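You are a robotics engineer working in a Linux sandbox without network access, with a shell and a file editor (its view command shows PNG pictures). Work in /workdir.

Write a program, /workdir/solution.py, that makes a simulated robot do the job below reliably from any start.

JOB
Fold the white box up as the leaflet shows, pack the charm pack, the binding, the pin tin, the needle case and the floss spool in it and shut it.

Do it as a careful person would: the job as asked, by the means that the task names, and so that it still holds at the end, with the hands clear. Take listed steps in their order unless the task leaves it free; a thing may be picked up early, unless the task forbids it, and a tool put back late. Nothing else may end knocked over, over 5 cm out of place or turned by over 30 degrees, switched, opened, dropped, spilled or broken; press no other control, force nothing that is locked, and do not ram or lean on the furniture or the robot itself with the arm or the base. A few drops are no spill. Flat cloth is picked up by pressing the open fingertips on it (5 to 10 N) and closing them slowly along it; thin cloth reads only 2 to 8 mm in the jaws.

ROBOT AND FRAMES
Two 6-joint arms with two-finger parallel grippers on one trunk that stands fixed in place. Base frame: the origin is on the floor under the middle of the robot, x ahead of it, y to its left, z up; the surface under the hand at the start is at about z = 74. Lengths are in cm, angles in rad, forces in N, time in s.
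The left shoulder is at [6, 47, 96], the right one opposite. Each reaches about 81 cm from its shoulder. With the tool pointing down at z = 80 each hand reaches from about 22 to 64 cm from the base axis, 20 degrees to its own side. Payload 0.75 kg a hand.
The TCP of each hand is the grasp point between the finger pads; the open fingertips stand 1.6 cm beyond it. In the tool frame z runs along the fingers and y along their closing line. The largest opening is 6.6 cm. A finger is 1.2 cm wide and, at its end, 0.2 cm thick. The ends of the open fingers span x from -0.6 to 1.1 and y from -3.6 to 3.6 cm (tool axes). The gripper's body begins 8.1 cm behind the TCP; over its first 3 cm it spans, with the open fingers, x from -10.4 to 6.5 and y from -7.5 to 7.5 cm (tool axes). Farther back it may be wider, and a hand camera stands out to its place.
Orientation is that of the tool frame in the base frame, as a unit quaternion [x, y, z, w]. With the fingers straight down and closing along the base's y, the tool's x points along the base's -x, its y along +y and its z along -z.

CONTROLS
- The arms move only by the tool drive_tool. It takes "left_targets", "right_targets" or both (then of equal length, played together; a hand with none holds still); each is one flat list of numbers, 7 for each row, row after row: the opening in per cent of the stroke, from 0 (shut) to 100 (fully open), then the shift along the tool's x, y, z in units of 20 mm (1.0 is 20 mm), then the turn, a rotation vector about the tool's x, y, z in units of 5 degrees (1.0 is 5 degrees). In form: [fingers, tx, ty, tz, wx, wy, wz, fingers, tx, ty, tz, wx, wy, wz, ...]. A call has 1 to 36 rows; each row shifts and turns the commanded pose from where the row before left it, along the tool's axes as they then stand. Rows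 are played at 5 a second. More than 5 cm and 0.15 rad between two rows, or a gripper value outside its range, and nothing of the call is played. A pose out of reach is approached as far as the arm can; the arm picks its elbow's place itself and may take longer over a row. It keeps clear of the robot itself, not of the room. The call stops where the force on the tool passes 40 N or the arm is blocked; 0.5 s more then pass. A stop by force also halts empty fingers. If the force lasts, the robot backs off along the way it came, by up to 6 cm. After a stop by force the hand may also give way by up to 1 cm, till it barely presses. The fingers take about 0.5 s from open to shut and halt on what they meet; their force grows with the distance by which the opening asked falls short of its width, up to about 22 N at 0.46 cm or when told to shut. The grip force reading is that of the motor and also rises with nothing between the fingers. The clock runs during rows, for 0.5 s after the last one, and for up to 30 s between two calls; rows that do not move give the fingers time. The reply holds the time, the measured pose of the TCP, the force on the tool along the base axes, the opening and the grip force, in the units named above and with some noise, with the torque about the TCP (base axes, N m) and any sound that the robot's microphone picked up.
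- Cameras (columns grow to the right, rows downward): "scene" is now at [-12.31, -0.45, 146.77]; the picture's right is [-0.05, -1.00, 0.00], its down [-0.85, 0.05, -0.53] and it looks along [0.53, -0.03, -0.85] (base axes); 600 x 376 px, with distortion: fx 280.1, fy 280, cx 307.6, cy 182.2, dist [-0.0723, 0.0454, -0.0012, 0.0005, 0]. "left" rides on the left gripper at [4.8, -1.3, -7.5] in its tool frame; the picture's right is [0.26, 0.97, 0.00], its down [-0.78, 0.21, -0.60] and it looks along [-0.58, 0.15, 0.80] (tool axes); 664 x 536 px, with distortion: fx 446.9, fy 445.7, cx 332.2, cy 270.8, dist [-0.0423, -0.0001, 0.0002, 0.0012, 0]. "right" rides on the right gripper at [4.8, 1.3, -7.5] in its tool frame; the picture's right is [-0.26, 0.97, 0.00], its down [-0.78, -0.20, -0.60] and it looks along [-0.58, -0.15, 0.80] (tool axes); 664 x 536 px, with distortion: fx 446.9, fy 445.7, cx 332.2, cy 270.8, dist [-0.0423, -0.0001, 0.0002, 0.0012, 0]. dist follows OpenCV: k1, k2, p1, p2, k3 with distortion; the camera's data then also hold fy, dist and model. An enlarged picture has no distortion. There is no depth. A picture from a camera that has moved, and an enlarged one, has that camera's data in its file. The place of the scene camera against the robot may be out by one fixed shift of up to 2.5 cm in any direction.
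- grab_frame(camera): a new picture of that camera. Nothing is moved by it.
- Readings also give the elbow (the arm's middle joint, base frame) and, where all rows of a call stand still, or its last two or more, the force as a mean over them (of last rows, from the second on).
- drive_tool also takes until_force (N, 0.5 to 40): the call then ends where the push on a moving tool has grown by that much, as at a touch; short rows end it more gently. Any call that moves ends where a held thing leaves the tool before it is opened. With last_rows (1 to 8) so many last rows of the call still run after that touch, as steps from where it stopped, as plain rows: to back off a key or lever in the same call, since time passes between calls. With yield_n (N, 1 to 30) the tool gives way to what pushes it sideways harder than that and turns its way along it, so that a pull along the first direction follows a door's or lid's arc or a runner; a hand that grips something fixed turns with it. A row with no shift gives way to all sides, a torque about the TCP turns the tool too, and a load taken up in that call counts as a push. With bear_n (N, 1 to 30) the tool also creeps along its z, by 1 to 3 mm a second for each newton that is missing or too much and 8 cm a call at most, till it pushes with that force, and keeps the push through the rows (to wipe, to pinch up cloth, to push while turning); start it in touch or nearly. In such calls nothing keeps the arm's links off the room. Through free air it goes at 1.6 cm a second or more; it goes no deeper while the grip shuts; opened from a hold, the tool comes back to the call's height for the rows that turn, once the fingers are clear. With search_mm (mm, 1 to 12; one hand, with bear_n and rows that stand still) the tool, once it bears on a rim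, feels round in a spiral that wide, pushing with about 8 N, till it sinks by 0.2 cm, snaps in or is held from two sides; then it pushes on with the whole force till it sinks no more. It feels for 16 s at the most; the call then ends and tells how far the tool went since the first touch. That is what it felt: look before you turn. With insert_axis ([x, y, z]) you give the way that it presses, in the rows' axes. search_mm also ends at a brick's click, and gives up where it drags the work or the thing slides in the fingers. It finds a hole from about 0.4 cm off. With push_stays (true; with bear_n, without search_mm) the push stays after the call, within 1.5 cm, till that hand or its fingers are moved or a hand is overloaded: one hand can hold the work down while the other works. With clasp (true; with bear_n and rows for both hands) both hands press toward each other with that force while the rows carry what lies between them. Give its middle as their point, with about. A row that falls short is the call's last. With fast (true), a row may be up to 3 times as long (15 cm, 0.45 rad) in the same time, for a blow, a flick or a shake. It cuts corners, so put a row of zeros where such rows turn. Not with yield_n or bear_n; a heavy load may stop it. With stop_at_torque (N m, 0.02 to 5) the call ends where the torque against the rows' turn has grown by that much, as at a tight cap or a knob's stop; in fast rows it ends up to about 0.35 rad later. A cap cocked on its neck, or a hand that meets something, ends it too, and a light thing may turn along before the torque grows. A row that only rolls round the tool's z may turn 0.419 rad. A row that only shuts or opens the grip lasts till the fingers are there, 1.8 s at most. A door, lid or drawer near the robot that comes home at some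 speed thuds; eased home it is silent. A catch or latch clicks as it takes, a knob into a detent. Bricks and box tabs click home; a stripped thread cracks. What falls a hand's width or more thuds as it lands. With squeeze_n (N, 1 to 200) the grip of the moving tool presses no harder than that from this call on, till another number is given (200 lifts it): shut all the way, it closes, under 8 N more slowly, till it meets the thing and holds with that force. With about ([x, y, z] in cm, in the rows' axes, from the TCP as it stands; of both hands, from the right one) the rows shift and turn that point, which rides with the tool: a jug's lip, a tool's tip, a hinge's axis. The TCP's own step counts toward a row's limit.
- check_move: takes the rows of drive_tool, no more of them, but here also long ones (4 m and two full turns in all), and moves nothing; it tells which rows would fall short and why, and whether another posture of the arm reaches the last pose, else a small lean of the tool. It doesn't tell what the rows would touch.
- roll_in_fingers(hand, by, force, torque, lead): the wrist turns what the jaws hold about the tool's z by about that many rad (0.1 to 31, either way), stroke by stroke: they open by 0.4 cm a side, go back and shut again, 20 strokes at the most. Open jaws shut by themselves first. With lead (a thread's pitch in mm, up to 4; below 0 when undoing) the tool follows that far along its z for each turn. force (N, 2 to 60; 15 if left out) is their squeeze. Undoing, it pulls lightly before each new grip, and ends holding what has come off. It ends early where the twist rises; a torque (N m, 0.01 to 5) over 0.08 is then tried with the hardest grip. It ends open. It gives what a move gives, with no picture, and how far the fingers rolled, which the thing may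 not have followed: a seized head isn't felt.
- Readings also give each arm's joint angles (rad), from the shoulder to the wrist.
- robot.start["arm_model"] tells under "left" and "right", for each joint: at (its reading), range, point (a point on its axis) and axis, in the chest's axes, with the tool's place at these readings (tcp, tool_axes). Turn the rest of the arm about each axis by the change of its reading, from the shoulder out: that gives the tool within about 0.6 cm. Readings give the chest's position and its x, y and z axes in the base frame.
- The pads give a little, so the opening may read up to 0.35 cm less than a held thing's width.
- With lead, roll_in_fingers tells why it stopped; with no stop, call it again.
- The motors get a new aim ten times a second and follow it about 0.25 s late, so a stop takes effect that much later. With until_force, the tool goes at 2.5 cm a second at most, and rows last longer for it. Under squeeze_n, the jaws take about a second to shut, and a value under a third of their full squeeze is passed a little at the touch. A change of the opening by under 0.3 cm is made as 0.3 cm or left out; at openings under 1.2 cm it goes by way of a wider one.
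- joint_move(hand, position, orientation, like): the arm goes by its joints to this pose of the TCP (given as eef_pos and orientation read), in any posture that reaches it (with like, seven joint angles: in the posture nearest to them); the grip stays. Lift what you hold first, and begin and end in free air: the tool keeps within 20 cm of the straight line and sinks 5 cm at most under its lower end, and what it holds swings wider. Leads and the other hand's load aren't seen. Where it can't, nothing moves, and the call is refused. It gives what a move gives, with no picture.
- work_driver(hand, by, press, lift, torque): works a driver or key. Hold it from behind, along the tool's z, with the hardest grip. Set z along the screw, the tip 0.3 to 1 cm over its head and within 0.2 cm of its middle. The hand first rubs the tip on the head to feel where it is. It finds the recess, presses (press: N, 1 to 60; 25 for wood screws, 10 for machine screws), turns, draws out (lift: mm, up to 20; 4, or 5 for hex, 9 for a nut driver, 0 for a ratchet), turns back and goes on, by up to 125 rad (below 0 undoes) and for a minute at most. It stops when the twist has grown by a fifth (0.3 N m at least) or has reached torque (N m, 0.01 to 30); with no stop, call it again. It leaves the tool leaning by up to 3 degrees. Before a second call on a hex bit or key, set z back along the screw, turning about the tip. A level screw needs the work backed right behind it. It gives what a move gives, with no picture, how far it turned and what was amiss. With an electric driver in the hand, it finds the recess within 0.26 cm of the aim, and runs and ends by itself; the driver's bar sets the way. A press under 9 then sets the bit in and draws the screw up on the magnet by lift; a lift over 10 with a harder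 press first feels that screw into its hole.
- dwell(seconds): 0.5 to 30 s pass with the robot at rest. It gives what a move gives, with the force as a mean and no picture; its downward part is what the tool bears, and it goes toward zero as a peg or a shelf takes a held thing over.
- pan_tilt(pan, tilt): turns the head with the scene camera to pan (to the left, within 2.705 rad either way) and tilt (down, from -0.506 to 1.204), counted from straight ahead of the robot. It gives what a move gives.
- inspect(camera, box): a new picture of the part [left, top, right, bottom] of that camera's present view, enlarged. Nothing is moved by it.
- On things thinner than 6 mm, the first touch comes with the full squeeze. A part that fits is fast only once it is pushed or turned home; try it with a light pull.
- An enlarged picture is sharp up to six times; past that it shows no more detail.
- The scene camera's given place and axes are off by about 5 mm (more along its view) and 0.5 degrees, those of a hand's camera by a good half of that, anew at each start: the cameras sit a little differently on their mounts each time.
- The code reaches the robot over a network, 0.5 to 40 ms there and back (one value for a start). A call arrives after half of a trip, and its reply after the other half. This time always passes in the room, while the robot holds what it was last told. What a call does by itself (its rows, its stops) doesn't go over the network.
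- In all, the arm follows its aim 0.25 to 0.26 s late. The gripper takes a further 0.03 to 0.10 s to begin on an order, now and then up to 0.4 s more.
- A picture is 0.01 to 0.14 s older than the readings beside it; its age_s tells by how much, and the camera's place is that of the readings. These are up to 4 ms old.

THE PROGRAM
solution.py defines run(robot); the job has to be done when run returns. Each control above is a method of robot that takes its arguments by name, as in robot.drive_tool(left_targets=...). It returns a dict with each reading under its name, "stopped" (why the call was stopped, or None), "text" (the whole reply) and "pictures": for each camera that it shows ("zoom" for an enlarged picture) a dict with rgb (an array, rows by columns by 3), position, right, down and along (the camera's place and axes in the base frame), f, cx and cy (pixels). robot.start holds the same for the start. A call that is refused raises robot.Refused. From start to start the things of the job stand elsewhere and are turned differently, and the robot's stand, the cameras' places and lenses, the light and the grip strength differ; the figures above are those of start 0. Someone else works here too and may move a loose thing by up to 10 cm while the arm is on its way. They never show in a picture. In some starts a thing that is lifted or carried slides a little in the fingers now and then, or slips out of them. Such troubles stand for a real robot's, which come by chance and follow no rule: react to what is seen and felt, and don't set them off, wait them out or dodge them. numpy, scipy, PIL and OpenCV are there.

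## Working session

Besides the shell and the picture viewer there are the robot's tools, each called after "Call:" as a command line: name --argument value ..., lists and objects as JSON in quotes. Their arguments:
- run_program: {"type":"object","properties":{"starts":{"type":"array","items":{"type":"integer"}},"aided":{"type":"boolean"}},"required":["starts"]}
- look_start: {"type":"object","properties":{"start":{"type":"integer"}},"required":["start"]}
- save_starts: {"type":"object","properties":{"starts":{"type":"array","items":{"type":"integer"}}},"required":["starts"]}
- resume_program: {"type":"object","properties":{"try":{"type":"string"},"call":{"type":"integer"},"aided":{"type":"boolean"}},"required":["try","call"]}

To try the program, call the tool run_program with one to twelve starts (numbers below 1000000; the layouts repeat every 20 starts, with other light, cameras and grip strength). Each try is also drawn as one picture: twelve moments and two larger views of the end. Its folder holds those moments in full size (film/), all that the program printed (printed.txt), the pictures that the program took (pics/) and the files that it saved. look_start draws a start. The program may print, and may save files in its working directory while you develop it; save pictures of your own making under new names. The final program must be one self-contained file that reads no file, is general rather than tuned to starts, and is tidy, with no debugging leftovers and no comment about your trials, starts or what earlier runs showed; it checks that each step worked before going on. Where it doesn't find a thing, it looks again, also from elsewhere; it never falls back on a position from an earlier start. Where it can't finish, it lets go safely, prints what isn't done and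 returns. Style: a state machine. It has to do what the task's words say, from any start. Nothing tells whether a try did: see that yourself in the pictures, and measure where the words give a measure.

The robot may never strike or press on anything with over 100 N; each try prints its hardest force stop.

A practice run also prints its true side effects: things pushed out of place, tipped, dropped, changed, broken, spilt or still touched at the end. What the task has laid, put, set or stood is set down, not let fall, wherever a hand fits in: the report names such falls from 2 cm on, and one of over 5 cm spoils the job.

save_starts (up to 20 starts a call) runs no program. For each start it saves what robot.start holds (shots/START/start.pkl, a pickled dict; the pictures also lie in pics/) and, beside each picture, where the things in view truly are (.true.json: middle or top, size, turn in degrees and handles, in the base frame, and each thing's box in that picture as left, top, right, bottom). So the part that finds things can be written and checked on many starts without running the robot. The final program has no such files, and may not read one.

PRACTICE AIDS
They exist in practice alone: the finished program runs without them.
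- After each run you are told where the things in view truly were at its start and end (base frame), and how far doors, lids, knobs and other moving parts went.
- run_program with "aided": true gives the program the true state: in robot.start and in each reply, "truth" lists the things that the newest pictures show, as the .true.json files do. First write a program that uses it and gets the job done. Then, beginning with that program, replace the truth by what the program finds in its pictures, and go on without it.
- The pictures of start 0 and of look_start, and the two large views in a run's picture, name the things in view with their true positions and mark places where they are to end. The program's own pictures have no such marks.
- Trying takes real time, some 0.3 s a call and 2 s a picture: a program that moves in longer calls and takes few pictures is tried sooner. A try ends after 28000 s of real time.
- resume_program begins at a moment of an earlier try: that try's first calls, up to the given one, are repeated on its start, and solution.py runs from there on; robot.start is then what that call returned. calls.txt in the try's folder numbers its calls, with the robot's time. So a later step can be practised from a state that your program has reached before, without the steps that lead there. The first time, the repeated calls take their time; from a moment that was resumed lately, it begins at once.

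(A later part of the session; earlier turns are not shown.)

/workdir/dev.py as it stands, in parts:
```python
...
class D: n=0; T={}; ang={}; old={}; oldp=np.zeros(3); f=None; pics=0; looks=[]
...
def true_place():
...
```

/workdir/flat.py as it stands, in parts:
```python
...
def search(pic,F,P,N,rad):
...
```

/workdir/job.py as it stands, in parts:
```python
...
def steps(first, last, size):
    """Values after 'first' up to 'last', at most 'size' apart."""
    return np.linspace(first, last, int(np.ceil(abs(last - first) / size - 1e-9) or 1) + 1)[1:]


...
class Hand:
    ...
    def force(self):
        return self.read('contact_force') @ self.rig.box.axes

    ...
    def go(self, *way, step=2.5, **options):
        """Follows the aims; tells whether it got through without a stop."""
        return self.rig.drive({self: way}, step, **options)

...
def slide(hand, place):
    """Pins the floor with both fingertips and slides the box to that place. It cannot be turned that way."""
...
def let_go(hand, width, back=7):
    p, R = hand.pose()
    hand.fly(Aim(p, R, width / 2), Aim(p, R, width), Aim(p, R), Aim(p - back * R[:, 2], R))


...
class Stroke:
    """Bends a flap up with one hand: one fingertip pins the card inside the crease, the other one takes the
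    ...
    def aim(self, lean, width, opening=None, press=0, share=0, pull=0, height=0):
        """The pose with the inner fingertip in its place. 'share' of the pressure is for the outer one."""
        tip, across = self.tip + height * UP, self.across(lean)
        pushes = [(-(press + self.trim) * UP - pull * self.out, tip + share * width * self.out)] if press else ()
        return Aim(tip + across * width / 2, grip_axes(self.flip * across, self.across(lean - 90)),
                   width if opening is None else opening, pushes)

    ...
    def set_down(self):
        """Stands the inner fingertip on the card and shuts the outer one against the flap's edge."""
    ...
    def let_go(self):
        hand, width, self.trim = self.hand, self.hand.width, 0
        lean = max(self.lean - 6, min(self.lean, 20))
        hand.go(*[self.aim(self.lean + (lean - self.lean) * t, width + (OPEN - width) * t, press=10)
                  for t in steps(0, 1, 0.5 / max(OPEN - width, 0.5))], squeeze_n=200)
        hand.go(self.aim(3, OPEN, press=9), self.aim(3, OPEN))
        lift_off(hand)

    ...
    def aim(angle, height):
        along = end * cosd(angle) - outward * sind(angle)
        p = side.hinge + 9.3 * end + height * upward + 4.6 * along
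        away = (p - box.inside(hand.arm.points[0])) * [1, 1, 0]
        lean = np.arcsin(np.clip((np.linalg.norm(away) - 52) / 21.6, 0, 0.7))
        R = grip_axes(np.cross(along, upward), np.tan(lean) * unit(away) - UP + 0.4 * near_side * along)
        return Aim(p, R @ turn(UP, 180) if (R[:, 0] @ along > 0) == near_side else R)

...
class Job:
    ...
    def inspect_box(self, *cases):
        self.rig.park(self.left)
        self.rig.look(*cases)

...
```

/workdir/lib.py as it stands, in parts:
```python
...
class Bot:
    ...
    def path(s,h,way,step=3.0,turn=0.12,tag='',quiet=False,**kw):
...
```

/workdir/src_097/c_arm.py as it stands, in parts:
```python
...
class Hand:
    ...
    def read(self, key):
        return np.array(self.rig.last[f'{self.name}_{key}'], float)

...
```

View /workdir/runs/097_start324/film.png

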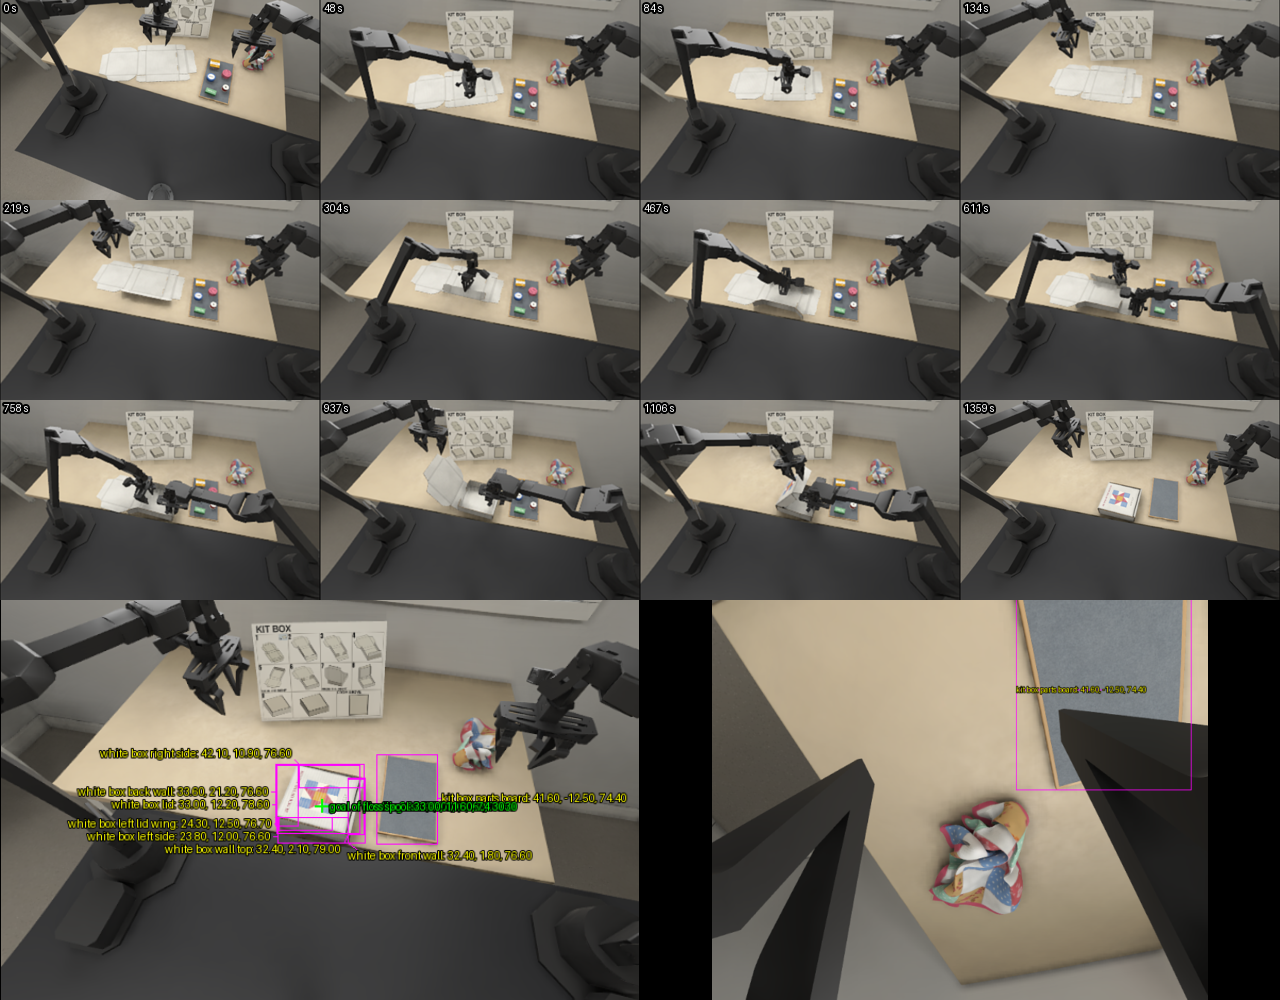

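```bash
cd /workdir && python3 show.py 097_start324 35 119 | grep -v "lift_off\|let_go\|==" | sed 's/place=.*err/err/' | cut -c1-125
```

```text
##### 097_start324
[35] set_down l p=[-11. 0.2 7.4] e=[0.4 0.2 -0.1] F=[-2 8 2] w=6.6 g=0 | 
[36] set_down l p=[-11.4 -0.1 1.3] e=[-0.1 -0.1 0.1] F=[1 -2 3] w=6.6 g=0 | 
[37] set_down l p=[-11.4 -0. 0.4] e=[-0.1 -0. 0.5] F=[1 0 26] w=6.56 g=0 | 
[38] set_down l p=[-11.1 -0. 0.2] e=[-0.1 0. 0.] F=[-1 4 19] w=5.75 g=6 | 
[39] set_down l p=[-11.1 -0. 0.2] e=[-0. 0. 0.] F=[-1 0 22] w=5.75 g=6 | 
[40] roll_edge l p=[-9.2 0.2 0.7] e=[1.1 0.2 -1.5] F=[3 -5 0] w=5.39 g=0 STOP in row 9 (left hand): the force on the tool pas
 LOOK 0.7s err=[0.19 -0.2 -0.22] 
[46] set_down l p=[-11.1 0.4 7.5] e=[0.3 0.4 0.] F=[-3 9 1] w=6.56 g=0 | 
[47] set_down l p=[-11.1 -0.2 1.2] e=[0.2 -0.2 0.] F=[2 0 3] w=6.56 g=0 | 
[48] set_down l p=[-11.3 -0.2 0.4] e=[0. -0.2 0.5] F=[4 -1 21] w=6.6 g=1 | 
[49] set_down l p=[-11.1 -0.2 0.2] e=[-0.1 -0. 0.] F=[-2 3 18] w=5.9 g=9 | 
[50] set_down l p=[-11.1 -0.2 0.2] e=[-0.1 -0. 0.] F=[1 0 24] w=5.9 g=9 | 
[51] roll_edge l p=[-8.9 0.3 0.9] e=[1.2 0.5 -1.4] F=[3 -4 2] w=4.91 g=0 STOP in row 10 (left hand): the force on the tool pa
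 LOOK 0.7s err=[0.21 -0.23 -0.11] 
[57] set_down l p=[-11.1 -0.1 7.6] e=[0.2 -0.1 0.1] F=[-5 7 1] w=6.6 g=0 | 
[58] set_down l p=[-11.4 -0.3 1.2] e=[-0. -0.3 0.] F=[1 -1 3] w=6.6 g=0 | 
[59] set_down l p=[-11.4 -0. 1.1] e=[-0. -0. -0.1] F=[2 -4 0] w=6.6 g=0 | 
[60] set_down l p=[-11.3 -0. 0.4] e=[0.1 -0. 0.5] F=[2 -1 17] w=6.6 g=1 | 
[61] set_down l p=[-11.2 0.1 0.2] e=[-0.3 0.1 0.] F=[-4 3 19] w=5.93 g=9 | box[46.6 21.6 12.] 
[62] set_down l p=[-11.2 0.1 0.2] e=[-0.2 0.1 0.] F=[-3 1 22] w=5.93 g=9 | 
[63] roll_edge l p=[-7.9 1.1 1.6] e=[2.2 1.1 -0.7] F=[-5 -1 16] w=3.81 g=0 | box[49.2 22.7 9.2] 
 LOOK 0.6s err=[0.22 -0.24 -0.1] 
[69] press_on l p=[0. -0.1 7.5] e=[0. -0.1 0.] F=[-9 8 0] w=6.54 g=0 | 
[70] press_on l p=[0. -0.2 1.2] e=[0. -0.2 -0.] F=[2 -2 2] w=6.54 g=0 | 
[71] press_on l p=[0.1 -0. 0.4] e=[0.1 -0. 0.3] F=[5 -5 15] w=6.56 g=1 | 
[72] press_on l p=[0.1 -0.1 0.4] e=[-0. -0. 0.] F=[-7 4 7] w=6.54 g=0 | 
[73] press_on l p=[0.1 -0. 0.4] e=[-0. 0. 0.] F=[-6 4 10] w=6.54 g=0 | 
[74] slide l p=[-4. -0.1 0.5] e=[-0. 0.1 0.1] F=[11 -5 8] w=6.6 g=2 | box[44.4 21.4 7.3] 
 LOOK 0.5s err=[0.26 -0.16 -0.22] 
[78] set_down l p=[-11.2 0.1 7.7] e=[0.1 0.1 0.2] F=[-5 7 1] w=6.54 g=0 | 
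[79] set_down l p=[-11.3 -0.2 1.3] e=[0.1 -0.2 0.1] F=[0 -1 3] w=6.54 g=0 | 
[80] set_down l p=[-11.2 -0.1 0.4] e=[0.1 -0.1 0.5] F=[1 0 24] w=6.53 g=0 | 
[81] set_down l p=[-11.2 -0.1 0.2] e=[-0.3 -0. -0.] F=[-6 5 23] w=5.9 g=9 | box[44.2 21.4 7.2] 
[82] roll_edge l p=[-8. 0.5 1.6] e=[2.1 0.5 -0.7] F=[-2 -2 18] w=3.83 g=0 | box[46.7 21.9 4.3] 
 LOOK 0.6s err=[0.17 -0.22 -0.32] 
[88] set_down l p=[-11.3 0.2 7.5] e=[0.1 0.2 0.] F=[-5 7 2] w=6.56 g=0 | 
[89] set_down l p=[-11.3 -0.2 1.3] e=[0. -0.2 0.1] F=[2 0 3] w=6.56 g=0 | 
[90] set_down l p=[-11.4 -0.2 0.4] e=[-0. -0.2 0.5] F=[-1 0 22] w=6.53 g=0 | 
[91] set_down l p=[-11.1 -0.2 0.2] e=[-0.2 -0. -0.] F=[-2 2 22] w=5.78 g=9 | box[45.8 21.5 4.3] 
[92] roll_edge l p=[-8.4 0.4 1.6] e=[1.8 0.5 -0.6] F=[-4 -3 16] w=3.81 g=0 | box[48.2 21.7 1.2] 
 LOOK 0.7s err=[0.26 -0.19 -0.4] 
[98] press_on l p=[0.3 0.2 7.5] e=[0.3 0.2 -0.] F=[-9 6 2] w=6.56 g=0 | 
[99] press_on l p=[-0.4 0. 1.4] e=[-0.4 0. 0.2] F=[0 0 3] w=6.56 g=0 | 
[100] press_on l p=[0.1 -0.4 1.2] e=[0.1 -0.4 -0.] F=[-9 5 2] w=6.56 g=0 | 
[101] press_on l p=[0. 0.1 1.] e=[0. 0.1 -0.2] F=[9 -6 -4] w=6.56 g=0 | 
[102] press_on l p=[0.2 0.2 0.4] e=[0.2 0.2 0.3] F=[6 -3 13] w=6.58 g=0 | 
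[103] press_on l p=[0.1 0.3 0.5] e=[-0.1 0.1 0.] F=[-5 2 3] w=6.56 g=0 | 
[104] press_on l p=[0.1 0.3 0.4] e=[-0. 0.2 0.] F=[-2 1 6] w=6.56 g=0 | 
[105] press_on l p=[0.1 0.3 0.4] e=[-0. 0.2 0.] F=[-5 4 13] w=6.54 g=0 | 
[106] slide l p=[-3.2 -0. 0.5] e=[-0.2 -0.1 0.] F=[13 -3 12] w=6.6 g=1 | box[44.2 21. 0.] 
 LOOK 0.5s err=[0.21 -0.16 -0.39] Ls=1(+0)
[110] set_down l p=[-11. -0. 7.7] e=[0.3 -0. 0.2] F=[-3 6 2] w=6.56 g=0 | 
[111] set_down l p=[-11.4 -0.2 1.3] e=[-0.1 -0.2 0.1] F=[2 -1 4] w=6.56 g=0 | 
[112] set_down l p=[-11.4 -0.1 0.4] e=[-0.1 -0.1 0.5] F=[-6 3 23] w=6.53 g=0 | 
[113] set_down l p=[-11.1 -0.1 0.2] e=[-0.1 -0. -0.] F=[-7 3 24] w=5.75 g=9 | box[44. 21. -0.1] Ls=1 
[114] roll_edge l p=[-9.3 0.3 1.9] e=[1. 0.4 -0.3] F=[-13 2 26] w=4.4 g=15 | box[45.9 20.8 -2.9] Ls=43 
 LOOK 0.8s err=[0.19 -0.13 -0.38] Ls=15(-1)
```

```bash
cd /workdir && cat > t_bite.py <<'E'
import re,glob,sys
import numpy as np
num=lambda s:np.array([float(x) for x in s.split()])
rows=[]
for d in sorted(x for r in sys.argv[1:] for x in glob.glob(f'runs/{r}*')):
    L=open(d+'/log.txt').read().split('\n'); place=None; A={}
    for i,l in enumerate(L):
        if 'LOOK' in l:
            place=num(re.search(r'place=\[(.*?)\]',l).group(1)); A={k:int(v)-int(x) for k,v,x in re.findall(r'(\w+)=(-?\d+)\(([-+]\d+)\)',l)}
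        if 'roll_edge' in l:
            g=lambda l,k:num(re.search(k+r'=\[(.*?)\]',l).group(1)); p=g(L[i-1],' p')
            side='Ls' if p[0]<-6 else 'Rs' if p[0]>6 else 'Iw'
            if A.get(side,0)>=12: continue
            nxt=next(x for x in L[i:] if 'LOOK' in x); B={k:int(v)-int(x) for k,v,x in re.findall(r'(\w+)=(-?\d+)\(([-+]\d+)\)',nxt)}
            w=lambda l:re.search(r'w=\S+ g=\d+',l).group(0)
            rows.append((side,B.get(side,0)>10,f"{d[5:8]}_{d[14:]:4} {side} {A.get(side,0)}->{B.get(side,0):2} {place.round()} {w(L[i-1])} F{g(L[i-1],'F')} | e{g(l,' e')} {w(l)} {'STOP' if 'STOP' in l else ''}"))
for s in('Ls','Rs','Iw'):
    r=[x for x in rows if x[0]==s]; print(s,sum(x[1] for x in r),len(r))
for x in sorted(rows,key=lambda x:x[:2]):
    if x[0]=='Ls' or not x[1]: print(re.sub(r'\s+',' ',x[2]))
E
python3 t_bite.py 087 094 097
```

```text
Ls 20 38
Rs 21 44
Iw 20 20
087_13 Ls 0-> 9 [40. 21. -9.] w=5.78 g=9 F[-8. 3. 24.] | e[ 1.5 0.3 -0.6] w=4.0 g=0 
087_15 Ls 0-> 0 [41. 20. 13.] w=5.74 g=7 F[-2. 4. 25.] | e[ 1.4 0.5 -1.3] w=4.82 g=0 STOP
087_3 Ls 0-> 0 [41. 24. 24.] w=5.82 g=6 F[ 0. 1. 22.] | e[ 2.3 0.6 -0.7] w=3.75 g=0 
087_3 Ls 0-> 0 [44. 23. 20.] w=5.96 g=7 F[-3. 2. 22.] | e[ 2.6 0.8 -0.7] w=3.8 g=0 
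087_3 Ls 0-> 0 [46. 24. 17.] w=5.82 g=8 F[-3. 1. 20.] | e[ 2.4 1.1 -0.7] w=3.73 g=0 
087_3 Ls 0-> 8 [45. 21. 12.] w=5.82 g=6 F[-3. 3. 22.] | e[ 2.1 0.9 -0.7] w=3.61 g=0 
094_204 Ls 0-> 0 [43. 21. 21.] w=5.74 g=6 F[-2. 2. 22.] | e[ 1.3 0.3 -1.4] w=5.34 g=1 STOP
094_204 Ls 0-> 1 [45. 21. 16.] w=5.96 g=9 F[-3. 3. 21.] | e[ 0.7 0.4 -1.8] w=5.56 g=0 STOP
097_318 Ls 0-> 1 [ 40. 21. -11.] w=5.82 g=7 F[-7. 2. 22.] | e[-0.7 0. -2. ] w=6.0 g=0 STOP
097_318 Ls 1-> 0 [ 42. 20. -12.] w=5.51 g=6 F[-11. 3. 29.] | e[-0.1 0.1 -1.9] w=5.85 g=0 STOP
097_322 Ls 0-> 3 [42. 16. -6.] w=5.91 g=8 F[-10. 6. 26.] | e[ 1.1 0.3 -1.1] w=5.16 g=0 STOP
097_324 Ls 0-> 0 [43. 22. 20.] w=5.75 g=6 F[-1. 0. 22.] | e[ 1.1 0.2 -1.5] w=5.39 g=0 STOP
097_324 Ls 0-> 0 [45. 21. 16.] w=5.9 g=9 F[ 1. 0. 24.] | e[ 1.2 0.5 -1.4] w=4.91 g=0 STOP
097_324 Ls 0-> 0 [47. 21. 12.] w=5.93 g=9 F[-3. 1. 22.] | e[ 2.2 1.1 -0.7] w=3.81 g=0 
097_324 Ls 0-> 0 [45. 21. 7.] w=5.9 g=9 F[-6. 5. 23.] | e[ 2.1 0.5 -0.7] w=3.83 g=0 
097_324 Ls 0-> 0 [46. 21. 4.] w=5.78 g=9 F[-2. 2. 22.] | e[ 1.8 0.5 -0.6] w=3.81 g=0 
097_329 Ls 0-> 1 [41. 24. 18.] w=6.02 g=5 F[-5. 5. 23.] | e[-0. 0. -2.] w=4.86 g=4 STOP
097_329 Ls 1-> 0 [44. 23. 18.] w=5.92 g=7 F[-1. -1. 22.] | e[ 1.9 0.7 -0.7] w=3.9 g=0 
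087_11 Ls 0->15 [43. 20. 12.] w=5.75 g=6 F[-7. 10. 25.] | e[ 2. 0.4 -0.4] w=4.52 g=15 
087_12 Ls 0->12 [42. 21. 14.] w=5.66 g=8 F[-4. 5. 26.] | e[ 1.8 0.4 -0.3] w=4.45 g=16 
087_13 Ls 9->19 [ 44. 20. -11.] w=5.84 g=5 F[-10. 3. 25.] | e[ 1.2 0.3 -0.5] w=4.68 g=0 STOP
087_14 Ls 0->15 [45. 20. -7.] w=5.69 g=7 F[-9. 4. 23.] | e[ 1.2 0.3 -0.4] w=4.51 g=14 
087_15 Ls 0->14 [44. 22. 11.] w=5.81 g=7 F[-5. 5. 22.] | e[ 1.6 0.7 -0.4] w=4.39 g=12 
087_3 Ls 8->19 [46. 22. 10.] w=5.68 g=7 F[-5. 5. 26.] | e[ 1.7 0.5 -0.4] w=4.44 g=14 
094_204 Ls 1->14 [47. 22. 14.] w=5.74 g=9 F[-6. 6. 25.] | e[ 1.8 0.4 -0.4] w=4.45 g=16 
094_205 Ls 0->14 [42. 21. 20.] w=5.97 g=9 F[-5. 6. 20.] | e[ 2. 0.4 -0.5] w=4.51 g=16 
094_216 Ls 0->13 [42. 24. 0.] w=5.66 g=9 F[-5. 4. 22.] | e[ 1.1 1.2 -0.7] w=4.45 g=16 
094_217 Ls 0->14 [44. 18. 5.] w=5.85 g=9 F[-7. 6. 26.] | e[ 1.7 0.7 -0.4] w=4.41 g=13 
094_218 Ls 0->15 [ 44. 20. -11.] w=5.8 g=8 F[-9. 3. 25.] | e[ 1. 0.5 -0.4] w=4.37 g=10 
094_219 Ls 0->12 [41. 19. 16.] w=5.72 g=6 F[-4. 8. 23.] | e[ 2.3 0.4 -0.5] w=4.5 g=15 
097_318 Ls 0->16 [ 42. 20. -14.] w=5.8 g=7 F[-5. 0. 24.] | e[ 1. 0.5 -0.4] w=4.43 g=13 
097_320 Ls 0->14 [44. 21. -6.] w=5.91 g=9 F[-5. 2. 26.] | e[ 1.2 0.3 -0.4] w=4.45 g=15 
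097_321 Ls 0->14 [42. 22. -6.] w=5.83 g=6 F[-7. 5. 24.] | e[ 0.9 0.3 -0.4] w=4.43 g=17 
097_322 Ls 3->17 [44. 19. -7.] w=5.76 g=9 F[-7. 5. 26.] | e[ 1. 0.4 -0.3] w=4.38 g=14 
097_324 Ls 1->16 [44. 21. -0.] w=5.75 g=9 F[-7. 3. 24.] | e[ 1. 0.4 -0.3] w=4.4 g=15 
097_326 Ls 0->16 [44. 20. 0.] w=5.7 g=7 F[-5. 3. 24.] | e[ 1.2 0.6 -0.3] w=4.38 g=10 
097_329 Ls 0->14 [44. 24. 15.] w=5.82 g=9 F[-5. 6. 26.] | e[ 2. 0.4 -0.4] w=4.42 g=13 
097_336 Ls 0->15 [41. 23. 0.] w=5.87 g=7 F[-6. 4. 23.] | e[ 1.2 0.5 -0.4] w=4.43 g=12 
087_11 Rs 0-> 7 [40. 21. -4.] w=5.85 g=7 F[ 8. -5. 23.] | e[-1.3 -0.4 -0.5] w=3.88 g=0 
087_12 Rs 0-> 7 [40. 22. -2.] w=5.73 g=6 F[ 0. 1. 23.] | e[-1.3 -0.4 -0.5] w=3.74 g=0 
087_12 Rs 7-> 8 [38. 21. 2.] w=5.73 g=5 F[ 5. -3. 22.] | e[ 0.9 -0.1 -1.9] w=5.63 g=0 STOP
087_13 Rs 0-> 7 [40. 22. -3.] w=5.28 g=9 F[ 0. 2. 18.] | e[-1.2 -0.7 -0.4] w=4.0 g=0 
087_14 Rs 0-> 7 [40. 21. -5.] w=5.85 g=5 F[-2. 2. 23.] | e[-1.2 -0.5 -0.5] w=3.86 g=0 
087_15 Rs 0-> 9 [40. 22. -3.] w=5.86 g=7 F[ 4. -2. 23.] | e[-1.2 -0.4 -0.6] w=3.7 g=0 
087_3 Rs 0-> 7 [39. 21. -3.] w=5.75 g=7 F[ 2. -1. 16.] | e[-1.4 -0.3 -0.5] w=3.82 g=0 
087_3 Rs 7-> 9 [38. 21. -0.] w=5.87 g=7 F[ 8. -4. 24.] | e[ 0.8 -0.1 -2. ] w=6.51 g=0 STOP
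094_204 Rs 0-> 9 [40. 21. -4.] w=5.3 g=9 F[13. -6. 22.] | e[-0.4 -0.2 -0.3] w=3.82 g=0 
094_205 Rs 0-> 6 [40. 21. -4.] w=5.67 g=10 F[10. -5. 24.] | e[-1. -0.2 -0.5] w=3.89 g=0 
094_217 Rs 0-> 9 [40. 21. -3.] w=5.81 g=8 F[ 3. -2. 21.] | e[-1.3 -0.4 -0.5] w=3.82 g=0 
094_218 Rs 0-> 6 [40. 21. -3.] w=5.89 g=7 F[ 5. -2. 21.] | e[-1.4 -0.4 -0.6] w=3.7 g=0 
094_218 Rs 6-> 9 [39. 21. 0.] w=5.85 g=7 F[ 8. -4. 25.] | e[-0.9 -0.3 -0.8] w=4.44 g=5 STOP
094_219 Rs 0-> 7 [40. 21. -3.] w=5.64 g=8 F[ 7. -3. 21.] | e[-1.2 -0.4 -0.4] w=3.86 g=0 
097_318 Rs 0-> 8 [41. 21. -3.] w=5.84 g=7 F[ 9. -5. 22.] | e[-1.5 -0.5 -0.5] w=3.84 g=0 
097_320 Rs 0-> 6 [40. 22. -3.] w=5.72 g=5 F[-2. 1. 22.] | e[-1. -0.2 -0.5] w=3.8 g=0 
097_321 Rs 0-> 9 [40. 21. -4.] w=5.83 g=10 F[-3. 2. 22.] | e[-1.2 -0.3 -0.5] w=3.82 g=0 
097_322 Rs 0-> 9 [40. 21. -4.] w=5.64 g=5 F[ 4. -2. 21.] | e[-0.9 -0.3 -0.5] w=3.84 g=0 
097_324 Rs 0-> 5 [40. 22. -3.] w=5.63 g=5 F[ 5. -1. 23.] | e[-1. -0.3 -0.5] w=3.86 g=0 
097_324 Rs 5-> 8 [38. 21. -0.] w=5.42 g=6 F[ 7. -4. 21.] | e[ 0.1 -0.2 -1.6] w=5.93 g=0 STOP
097_326 Rs 0-> 7 [40. 22. -3.] w=5.95 g=7 F[11. -5. 23.] | e[-1.2 -0.4 -0.6] w=3.89 g=0 
097_329 Rs 0-> 9 [40. 22. -3.] w=5.82 g=9 F[ 5. -2. 21.] | e[-1.1 -0.2 -0.6] w=3.71 g=0 
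097_336 Rs 0-> 8 [40. 22. -3.] w=5.78 g=6 F[ 9. -4. 21.] | e[-1.3 -0.4 -0.5] w=3.8 g=0 
```

```bash
cd /workdir && cat > x_bite.py <<'E'
import dev, job as J, numpy as np
from job import *
def trial(job,name,pull=7,share=0.4,lean0=-3,opening=3.9,sq=16,pre=(0.5,1),rate=3,bite=21):
    rig=job.rig; h=job.left
    s=Stroke(h,'left side'); s.lean=lean0; s.BITE=bite; s.set_down(); F0=h.force.round(); w0=h.width
    b,s.trim=s.BITE+s.trim,0; p0=dev.true_place()
    ok=h.go(*[s.aim(s.lean,w0,opening,b,share,pull*k) for k in pre],*[s.aim(l,w0-0.2,opening,b,pull=pull) for l in steps(s.lean,14,rate)],squeeze_n=sq)
    out=f"{name:8} yaw{p0[2]:3.0f} x{p0[0]:3.0f} w0={w0} F0={F0} -> Ls={dev.D.ang['left side']:4.1f} w={h.width} g={float(h.read('finger_force')):.0f} F={h.force.round()} dx={dev.true_place()[0]-p0[0]:.1f} {'' if ok else 'STOP'}"
    print(out,file=open('res.txt','a'))
    s.lean=14; s.let_go(); job.inspect_box({'left side':(0,15)})
    if rig.box.place[0]>45.5: slide(h,(42.5,21.5,0)); job.inspect_box()
def script(job):
    for k in range(3):
        trial(job,'A')
        trial(job,'nopre',pre=())
        trial(job,'open4.2',opening=4.2)
        trial(job,'sq11',sq=11)
        trial(job,'pull3',pull=3,sq=11)
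        trial(job,'share.1',share=0.1)
E
cat > solution.py <<'E'
import sys; sys.path.insert(0,'/workdir'); import dev, x_bite
def run(robot): dev.run(robot,script=x_bite.script)
E
```

```text
(no output)
```

Call:
resume_program --try "runs/097_start324" --call 34 --aided true

```text
start 324: the program ran to its end; ended at 382 s after 229 calls; force stops 7, the hardest at 40 N; side effects: none; picture: runs/098_start324/film.png
truly, at the start (base frame, cm): white box middle [43.8, 21.2, 74.1], turned 20.0 degrees; charm pack middle [50.6, -9.0, 75.7], turned -86.0 degrees; white box inside top [43.7, 21.4, 74.3], turned 20.0 degrees; binding middle [45.6, -16.5, 75.9], turned -90.0 degrees; pin tin middle [40.6, -8.5, 75.7], turned -90.0 degrees; needle case middle [31.6, -10.0, 75.6], turned -96.0 degrees; floss spool middle [36.1, -17.0, 76.0], turned -90.0 degrees; white box left side middle [33.0, 17.2, 74.1], turned to 0.0 degrees (shut 90.0, open 0.0); kit box parts board middle [41.6, -12.5, 74.4], turned -90.0 degrees; white box left back ear middle [28.8, 28.4, 74.1], turned to 0.0 degrees (shut 90.0, open 0.0); white box back wall middle [39.6, 32.5, 74.1], turned to -0.0 degrees (shut 90.0, open 0.0); white box left front ear middle [37.2, 5.7, 74.1], turned to -0.0 degrees (shut 90.0, open 0.0); white box front wall middle [48.0, 9.9, 74.1], turned to -0.0 degrees (shut 90.0, open 0.0); white box wall top middle [49.0, 7.3, 74.1], turned to -0.0 degrees (shut 90.0, open 0.0); white box right side middle [54.6, 25.3, 74.1], turned to 0.0 degrees (shut 90.0, open 0.0); white box inner wall middle [49.9, 4.8, 74.1], turned to 0.0 degrees (shut 90.0, open 0.0)
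truly, at the end (base frame, cm): white box middle [44.0, 20.8, 74.1], turned -21.0 degrees; charm pack middle [50.6, -9.0, 75.7], turned -86.0 degrees; white box inside top [44.1, 21.0, 74.3], turned -21.0 degrees; binding middle [45.6, -16.5, 75.9], turned -90.0 degrees; pin tin middle [40.6, -8.5, 75.7], turned -90.0 degrees; needle case middle [31.6, -10.0, 75.6], turned -96.0 degrees; floss spool middle [36.1, -17.0, 76.0], turned -90.0 degrees; white box left back ear middle [37.5, 36.1, 74.6], turned to 0.3 degrees (shut 90.0, open 0.0); white box left side middle [33.2, 24.9, 74.6], turned to 9.8 degrees (shut 90.0, open 0.0); white box back wall middle [48.3, 32.1, 74.2], turned to 0.0 degrees (shut 90.0, open 0.0); kit box parts board middle [41.6, -12.5, 74.4], turned -90.0 degrees; white box left lid wing middle [42.5, 47.0, 74.2], turned to 0.3 degrees (shut 90.0, open 0.0); white box left front ear middle [28.9, 13.4, 74.6], turned to 0.0 degrees (shut 90.0, open 0.0); white box lid middle [52.3, 43.0, 74.2], turned to -0.0 degrees (shut 90.0, open 0.0); white box front wall middle [39.8, 9.5, 74.2], turned to 0.2 degrees (shut 90.0, open 0.0); white box right back ear middle [59.1, 28.0, 74.2], turned to 0.3 degrees (shut 90.0, open 0.0)
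truly, parts that move: white box left side turns from 90 (shut) to 0 (open) degrees: 0 at the start, 0 to 30.1 on the way, 9.8 at the end; white box left back ear turns from 90 (shut) to 0 (open) degrees: 0 at the start, 0 to 0.9 on the way, 0.3 at the end; white box back wall turns from 90 (shut) to 0 (open) degrees: -0 at the start, -0 to 0.2 on the way, 0 at the end; white box left front ear turns from 90 (shut) to 0 (open) degrees: -0 at the start, -0 to 0.7 on the way, 0 at the end; white box front wall turns from 90 (shut) to 0 (open) degrees: -0 at the start, -0 to 0.7 on the way, 0.2 at the end; white box wall top turns from 90 (shut) to 0 (open) degrees: -0 at the start, -0.1 to -0 on the way, -0.1 at the end; white box right side turns from 90 (shut) to 0 (open) degrees: 0 at the start, 0 to 0.5 on the way, 0.5 at the end; white box inner wall turns from 90 (shut) to 0 (open) degrees: 0 at the start, -0.1 to 0 on the way, -0 at the end
resumed (np.float64(0.004666666666666652), -97, '097_start324', 34)
```

```bash
cd /workdir && sed 's/\. /  /g; s/  */ /g' runs/098*/res.txt
```

```text
A yaw 20 x 44 w0=5.68 F0=[-1 1 22.] -> Ls=14.2 w=4.73 g=16 F=[-14 3 25.] dx=2.4 
nopre yaw 16 x 42 w0=5.71 F0=[-3 4 20.] -> Ls=14.8 w=5.13 g=14 F=[-15 4 25.] dx=2.1 
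open4.2 yaw 12 x 43 w0=5.87 F0=[-2 2 22.] -> Ls= 0.1 w=5.41 g=0 F=[ 1 -1 1.] dx=2.3 STOP
sq11 yaw 9 x 44 w0=5.92 F0=[-0 2 23.] -> Ls=-0.0 w=5.34 g=0 F=[ 3 -2 0.] dx=1.7 STOP
pull3 yaw 6 x 45 w0=5.78 F0=[-6 4 25.] -> Ls=18.8 w=5.68 g=9 F=[-14 3 24.] dx=0.4 
share.1 yaw 4 x 45 w0=5.71 F0=[-1 2 21.] -> Ls=18.0 w=5.39 g=15 F=[-16 2 27.] dx=1.5 
A yaw -2 x 42 w0=5.75 F0=[-7 3 23.] -> Ls=18.4 w=5.2 g=16 F=[-15 0 25.] dx=1.8 
nopre yaw -5 x 43 w0=5.81 F0=[-7 5 24.] -> Ls= 3.6 w=5.73 g=0 F=[ 5 -2 -0.] dx=1.7 STOP
open4.2 yaw -8 x 44 w0=5.95 F0=[-9 4 25.] -> Ls=20.5 w=5.24 g=16 F=[-15 1 23.] dx=1.6 
sq11 yaw-11 x 42 w0=5.93 F0=[-5 3 23.] -> Ls=21.0 w=5.64 g=10 F=[-14 -1 20.] dx=1.5 
pull3 yaw-13 x 42 w0=5.95 F0=[-9 2 25.] -> Ls=24.8 w=5.81 g=10 F=[-16 3 26.] dx=0.3 
share.1 yaw-14 x 43 w0=5.68 F0=[-8 4 25.] -> Ls=23.2 w=5.13 g=14 F=[-15 -1 22.] dx=1.4 
A yaw-15 x 44 w0=5.64 F0=[-4 1 24.] -> Ls=23.2 w=5.46 g=16 F=[-18 2 26.] dx=0.9 
nopre yaw-16 x 44 w0=5.93 F0=[-7 2 22.] -> Ls=24.9 w=5.64 g=16 F=[-18 1 26.] dx=1.0 
open4.2 yaw-16 x 45 w0=5.9 F0=[-8 2 22.] -> Ls=24.9 w=5.3 g=14 F=[-15 0 23.] dx=1.3 
sq11 yaw-18 x 43 w0=6.04 F0=[-10 4 24.] -> Ls=26.0 w=5.71 g=10 F=[-16 -1 24.] dx=1.1 
pull3 yaw-19 x 43 w0=5.97 F0=[-8 2 22.] -> Ls=30.1 w=5.78 g=9 F=[-17 2 29.] dx=0.0 
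share.1 yaw-20 x 43 w0=5.8 F0=[-10 3 25.] -> Ls=28.7 w=5.27 g=16 F=[-15 -2 22.] dx=1.2 
```

```bash
cd /workdir; ls; wc -l src/*.py; cat build.py; cat solution.py; cat dev.py
```

```text
__pycache__
build.py
design.py
dev.py
devvis.py
ed.py
fake.py
fallback_080.py
fallback_097.py
final.py
fits4.pkl
flat.py
fold.py
geo.py
job.py
kin.py
last.sh
lib.py
lib2.py
lib3.py
mont.py
pics
replay.py
runs
sag.py
short.py
shots
show.py
solution.py
src
src_072
src_079
src_083
src_093
src_097
start0
t.py
t2.py
t3.py
t4.py
t_bite.py
t_col.py
t_find.py
t_fr.py
t_fr2.py
t_in.py
t_in2.py
t_it.py
t_it2.py
t_look.py
t_reach.py
trk.pkl
trk.py
trk2.py
v
vis.py
x_bite.py
  179 src/a_base.py
  193 src/b_sight.py
  213 src/c_arm.py
  138 src/d_rig.py
  286 src/e_fold.py
  182 src/f_lid.py
  173 src/g_pack.py
  242 src/h_job.py
 1606 total
import glob
text=''.join(open(f).read() for f in sorted(glob.glob('/workdir/src/[a-z]_*.py')))
open('/workdir/job.py','w').write(text)
open('/workdir/final.py','w').write(''.join(l for l in text.splitlines(True) if 'rig.note(' not in l))
import sys; sys.path.insert(0,'/workdir'); import dev, x_bite
def run(robot): dev.run(robot,script=x_bite.script)
"""Dev wrapper: logs calls and truth to log.txt, pickles the job at each state for resume."""
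import sys, pickle, time, traceback, numpy as np
import job as J
np.set_printoptions(precision=2, suppress=True, linewidth=200)
NAMES={'left side':'left side','right side':'right side','front wall':'front','wall top':'top','inner wall':'inner','back wall':'back','lid':'lid','lid flap':'tuck','left lid wing':'left wing','right lid wing':'right wing',**{e:e for e in ('left front ear','right front ear','left back ear','right back ear')}}
SH={'left side':'Ls','right side':'Rs','front':'Fw','top':'Wt','inner':'Iw','back':'Bw','lid':'Lid','tuck':'Tk','left wing':'LW','right wing':'RW','left front ear':'LF','right front ear':'RF','left back ear':'LB','right back ear':'RB'}
class D: n=0; T={}; ang={}; old={}; oldp=np.zeros(3); f=None; pics=0; looks=[]
def log(*a):
    if D.f is None: D.f=open('log.txt','w')
    print(*a,file=D.f,flush=True)
def true_place():
    if 'white box' not in D.T: return np.zeros(3)
    t=D.T['white box']; yaw=t['yaw']; ys=[]
    for a,b,k in (('left side','right side',0),('front wall','back wall',90)):
        if 'white box '+a in D.fresh and 'white box '+b in D.fresh:
            d=np.array(D.T['white box '+b]['pivot'])-D.T['white box '+a]['pivot']
            ys.append((np.degrees(np.arctan2(d[1],d[0]))-k+180)%360-180)
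    if ys and abs(np.mean(ys)-yaw)<1.5: yaw=np.mean(ys)
    return np.r_[t['centre'][:2],yaw]
def take(r):
    if r.get('truth'): D.fresh={t['name'] for t in r['truth']}
    for t in r.get('truth') or []:
        D.T[t['name']]=t
        if t['name'][10:] in NAMES: D.ang[NAMES[t['name'][10:]]]=t['now']
    if r.get('truth'): back_angle()
def back_angle():
    if 'white box lid' in D.fresh and 'white box' in D.T and not D.T['white box'].get('tilt',0)>2:
        p=true_place(); d=J.Box(p).inside(np.array(D.T['white box lid']['pivot']))
        if 'white box back wall' not in D.fresh: D.ang['back']=np.degrees(np.arctan2(d[2]-0.15,d[1]-9.66))
def changes():
    out=''; p=true_place()
    if np.abs((p-D.oldp)/[1,1,4]).max()>0.15: out+=f'box{p.round(1)} '; D.oldp=p
    if D.T.get('white box',{}).get('tilt'): out+=f"tilt{D.T['white box']['tilt']} "
    for k,v in D.ang.items():
        if abs(v-D.old.get(k,0))>0.9: out+=f'{SH[k]}={v:.0f} '; D.old[k]=v
    return out
call0=J.Rig.call
def call(self,control,**kw):
    r=call0(self,control,**kw); D.n+=1; take(r); D.pics+=control=='inspect'
    f=sys._getframe(1); hand=None
    while f.f_code.co_name in ('go','fly','settle','visit','wait','park','zoom','<listcomp>','drive'):
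        if isinstance(f.f_locals.get('self'),J.Hand): hand=f.f_locals['self']
        f=f.f_back
    s=f'[{D.n}] {f.f_code.co_name}:{f.f_lineno}'
    for h in (self.left,self.right):
        if h.name+'_targets' in kw:
            p,R=h.pose(); g=self.box.inside(h.goal[0])
            s+=f" {h.name[0]} p={p.round(1)} e={(p-g).round(1)} F={h.force.round().astype(int)} w={h.width} g={float(h.read('finger_force')):.0f}"
    if control!='drive_tool': s+=' '+control
    if r.get('stopped'): s+=' STOP '+r['stopped'][8:90]
    s+=''.join(' '+l for l in r['text'].split('\n') if l.startswith('heard'))
    log(s,'|',changes())
    return r
J.Rig.call=call
J.Rig.note=lambda self,t:log('   #',t)
look0=J.Rig.look
def look(self,*a,**kw):
    t=time.process_time(); before=self.box; r=look0(self,*a,**kw); b=self.box; e=b.place-true_place()
    log(f'   LOOK {time.process_time()-t:.1f}s place={b.place.round(1)} err={e.round(2)}',' '.join(f'{SH[k]}={b.angle[k]:.0f}({b.angle[k]-D.ang.get(k,0):+.0f})' for k in sorted(b.angle) if abs(b.angle[k])>0.5 or abs(D.ang.get(k,0))>2))
    D.looks.append(dict(n=D.n,zooms=D.pics,before=(before.place,before.angle),args=a,place=true_place(),ang=dict(D.ang),err=self.scene_error,seen=(b.place,b.angle)))
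    pickle.dump(D.looks,open('looks.pkl','wb'))
    return r
J.Rig.look=look
solve0=J.Arm.solve
def solve(self,p,R,q):
    q,e=solve0(self,p,R,q)
    if (e>0.15 or abs(q[5])>3.05) and sys._getframe(1).f_code.co_name=='rows' and D.miss!=D.n: D.miss=D.n; log('   IK miss',p.round(1),round(e,2),q.round(2))
    return q,e
J.Arm.solve=solve; D.miss=-1; D.fresh=set()
def key(r): return np.r_[r['t']/300,r['left_joint angles'],r['right_joint angles']]
def find_state(r):
    import glob
    best=min(((np.abs(row[1:]-key(r)).max(),-int(f.split('/')[3][:3]),f.split('/')[3],int(row[0])) for f in glob.glob('/workdir/runs/*/states.txt') for row in np.loadtxt(f,ndmin=2)))
    print('resumed',best); return best[2:]
def save(job,state):
    rig=job.rig; robot,last=rig.robot,rig.last; rig.robot=None; rig.last={k:v for k,v in last.items() if k!='pictures'}
    rig.scene.maps={}; keep=rig.scene.rgb,rig.scene.fall,rig.scene.hidden; rig.scene.rgb=rig.scene.fall=rig.scene.hidden=None
    print(D.n,*key(last),file=open('states.txt','a'))
    pickle.dump((job,state,D.T,D.ang),open(f'state_{D.n:04d}.pkl','wb')); rig.robot,rig.last=robot,last
    rig.scene.rgb,rig.scene.fall,rig.scene.hidden=keep
def run(robot,resume=None,until=None,first=None,script=None):
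    take(robot.start)
    if resume is None and robot.start['t']>1: resume=find_state(robot.start)
    if resume:
        job,name,D.T,D.ang=pickle.load(open(f'/workdir/runs/{resume[0]}/state_{resume[1]:04d}.pkl','rb')); D.n=resume[1]; D.fresh=set(); take(robot.start)
        job.rig.robot=robot; fresh=J.Job.__new__(J.Job); name=first or name
    else: job=J.Job(robot); name='find_blank'
    try:
        if script: return script(job)
        while name and name!=until:
            log(f'== {name} @{D.n}'); s=getattr(job,name)(); name=s and s.__name__
            save(job,name)
        log('== END',name,D.n)
    except Exception as e:
        log(traceback.format_exc()); print('FAILED',repr(e))
    print(name,D.n,true_place().round(1),' '.join(f'{SH[k]}={v:.0f}' for k,v in D.ang.items() if abs(v)>1))
```

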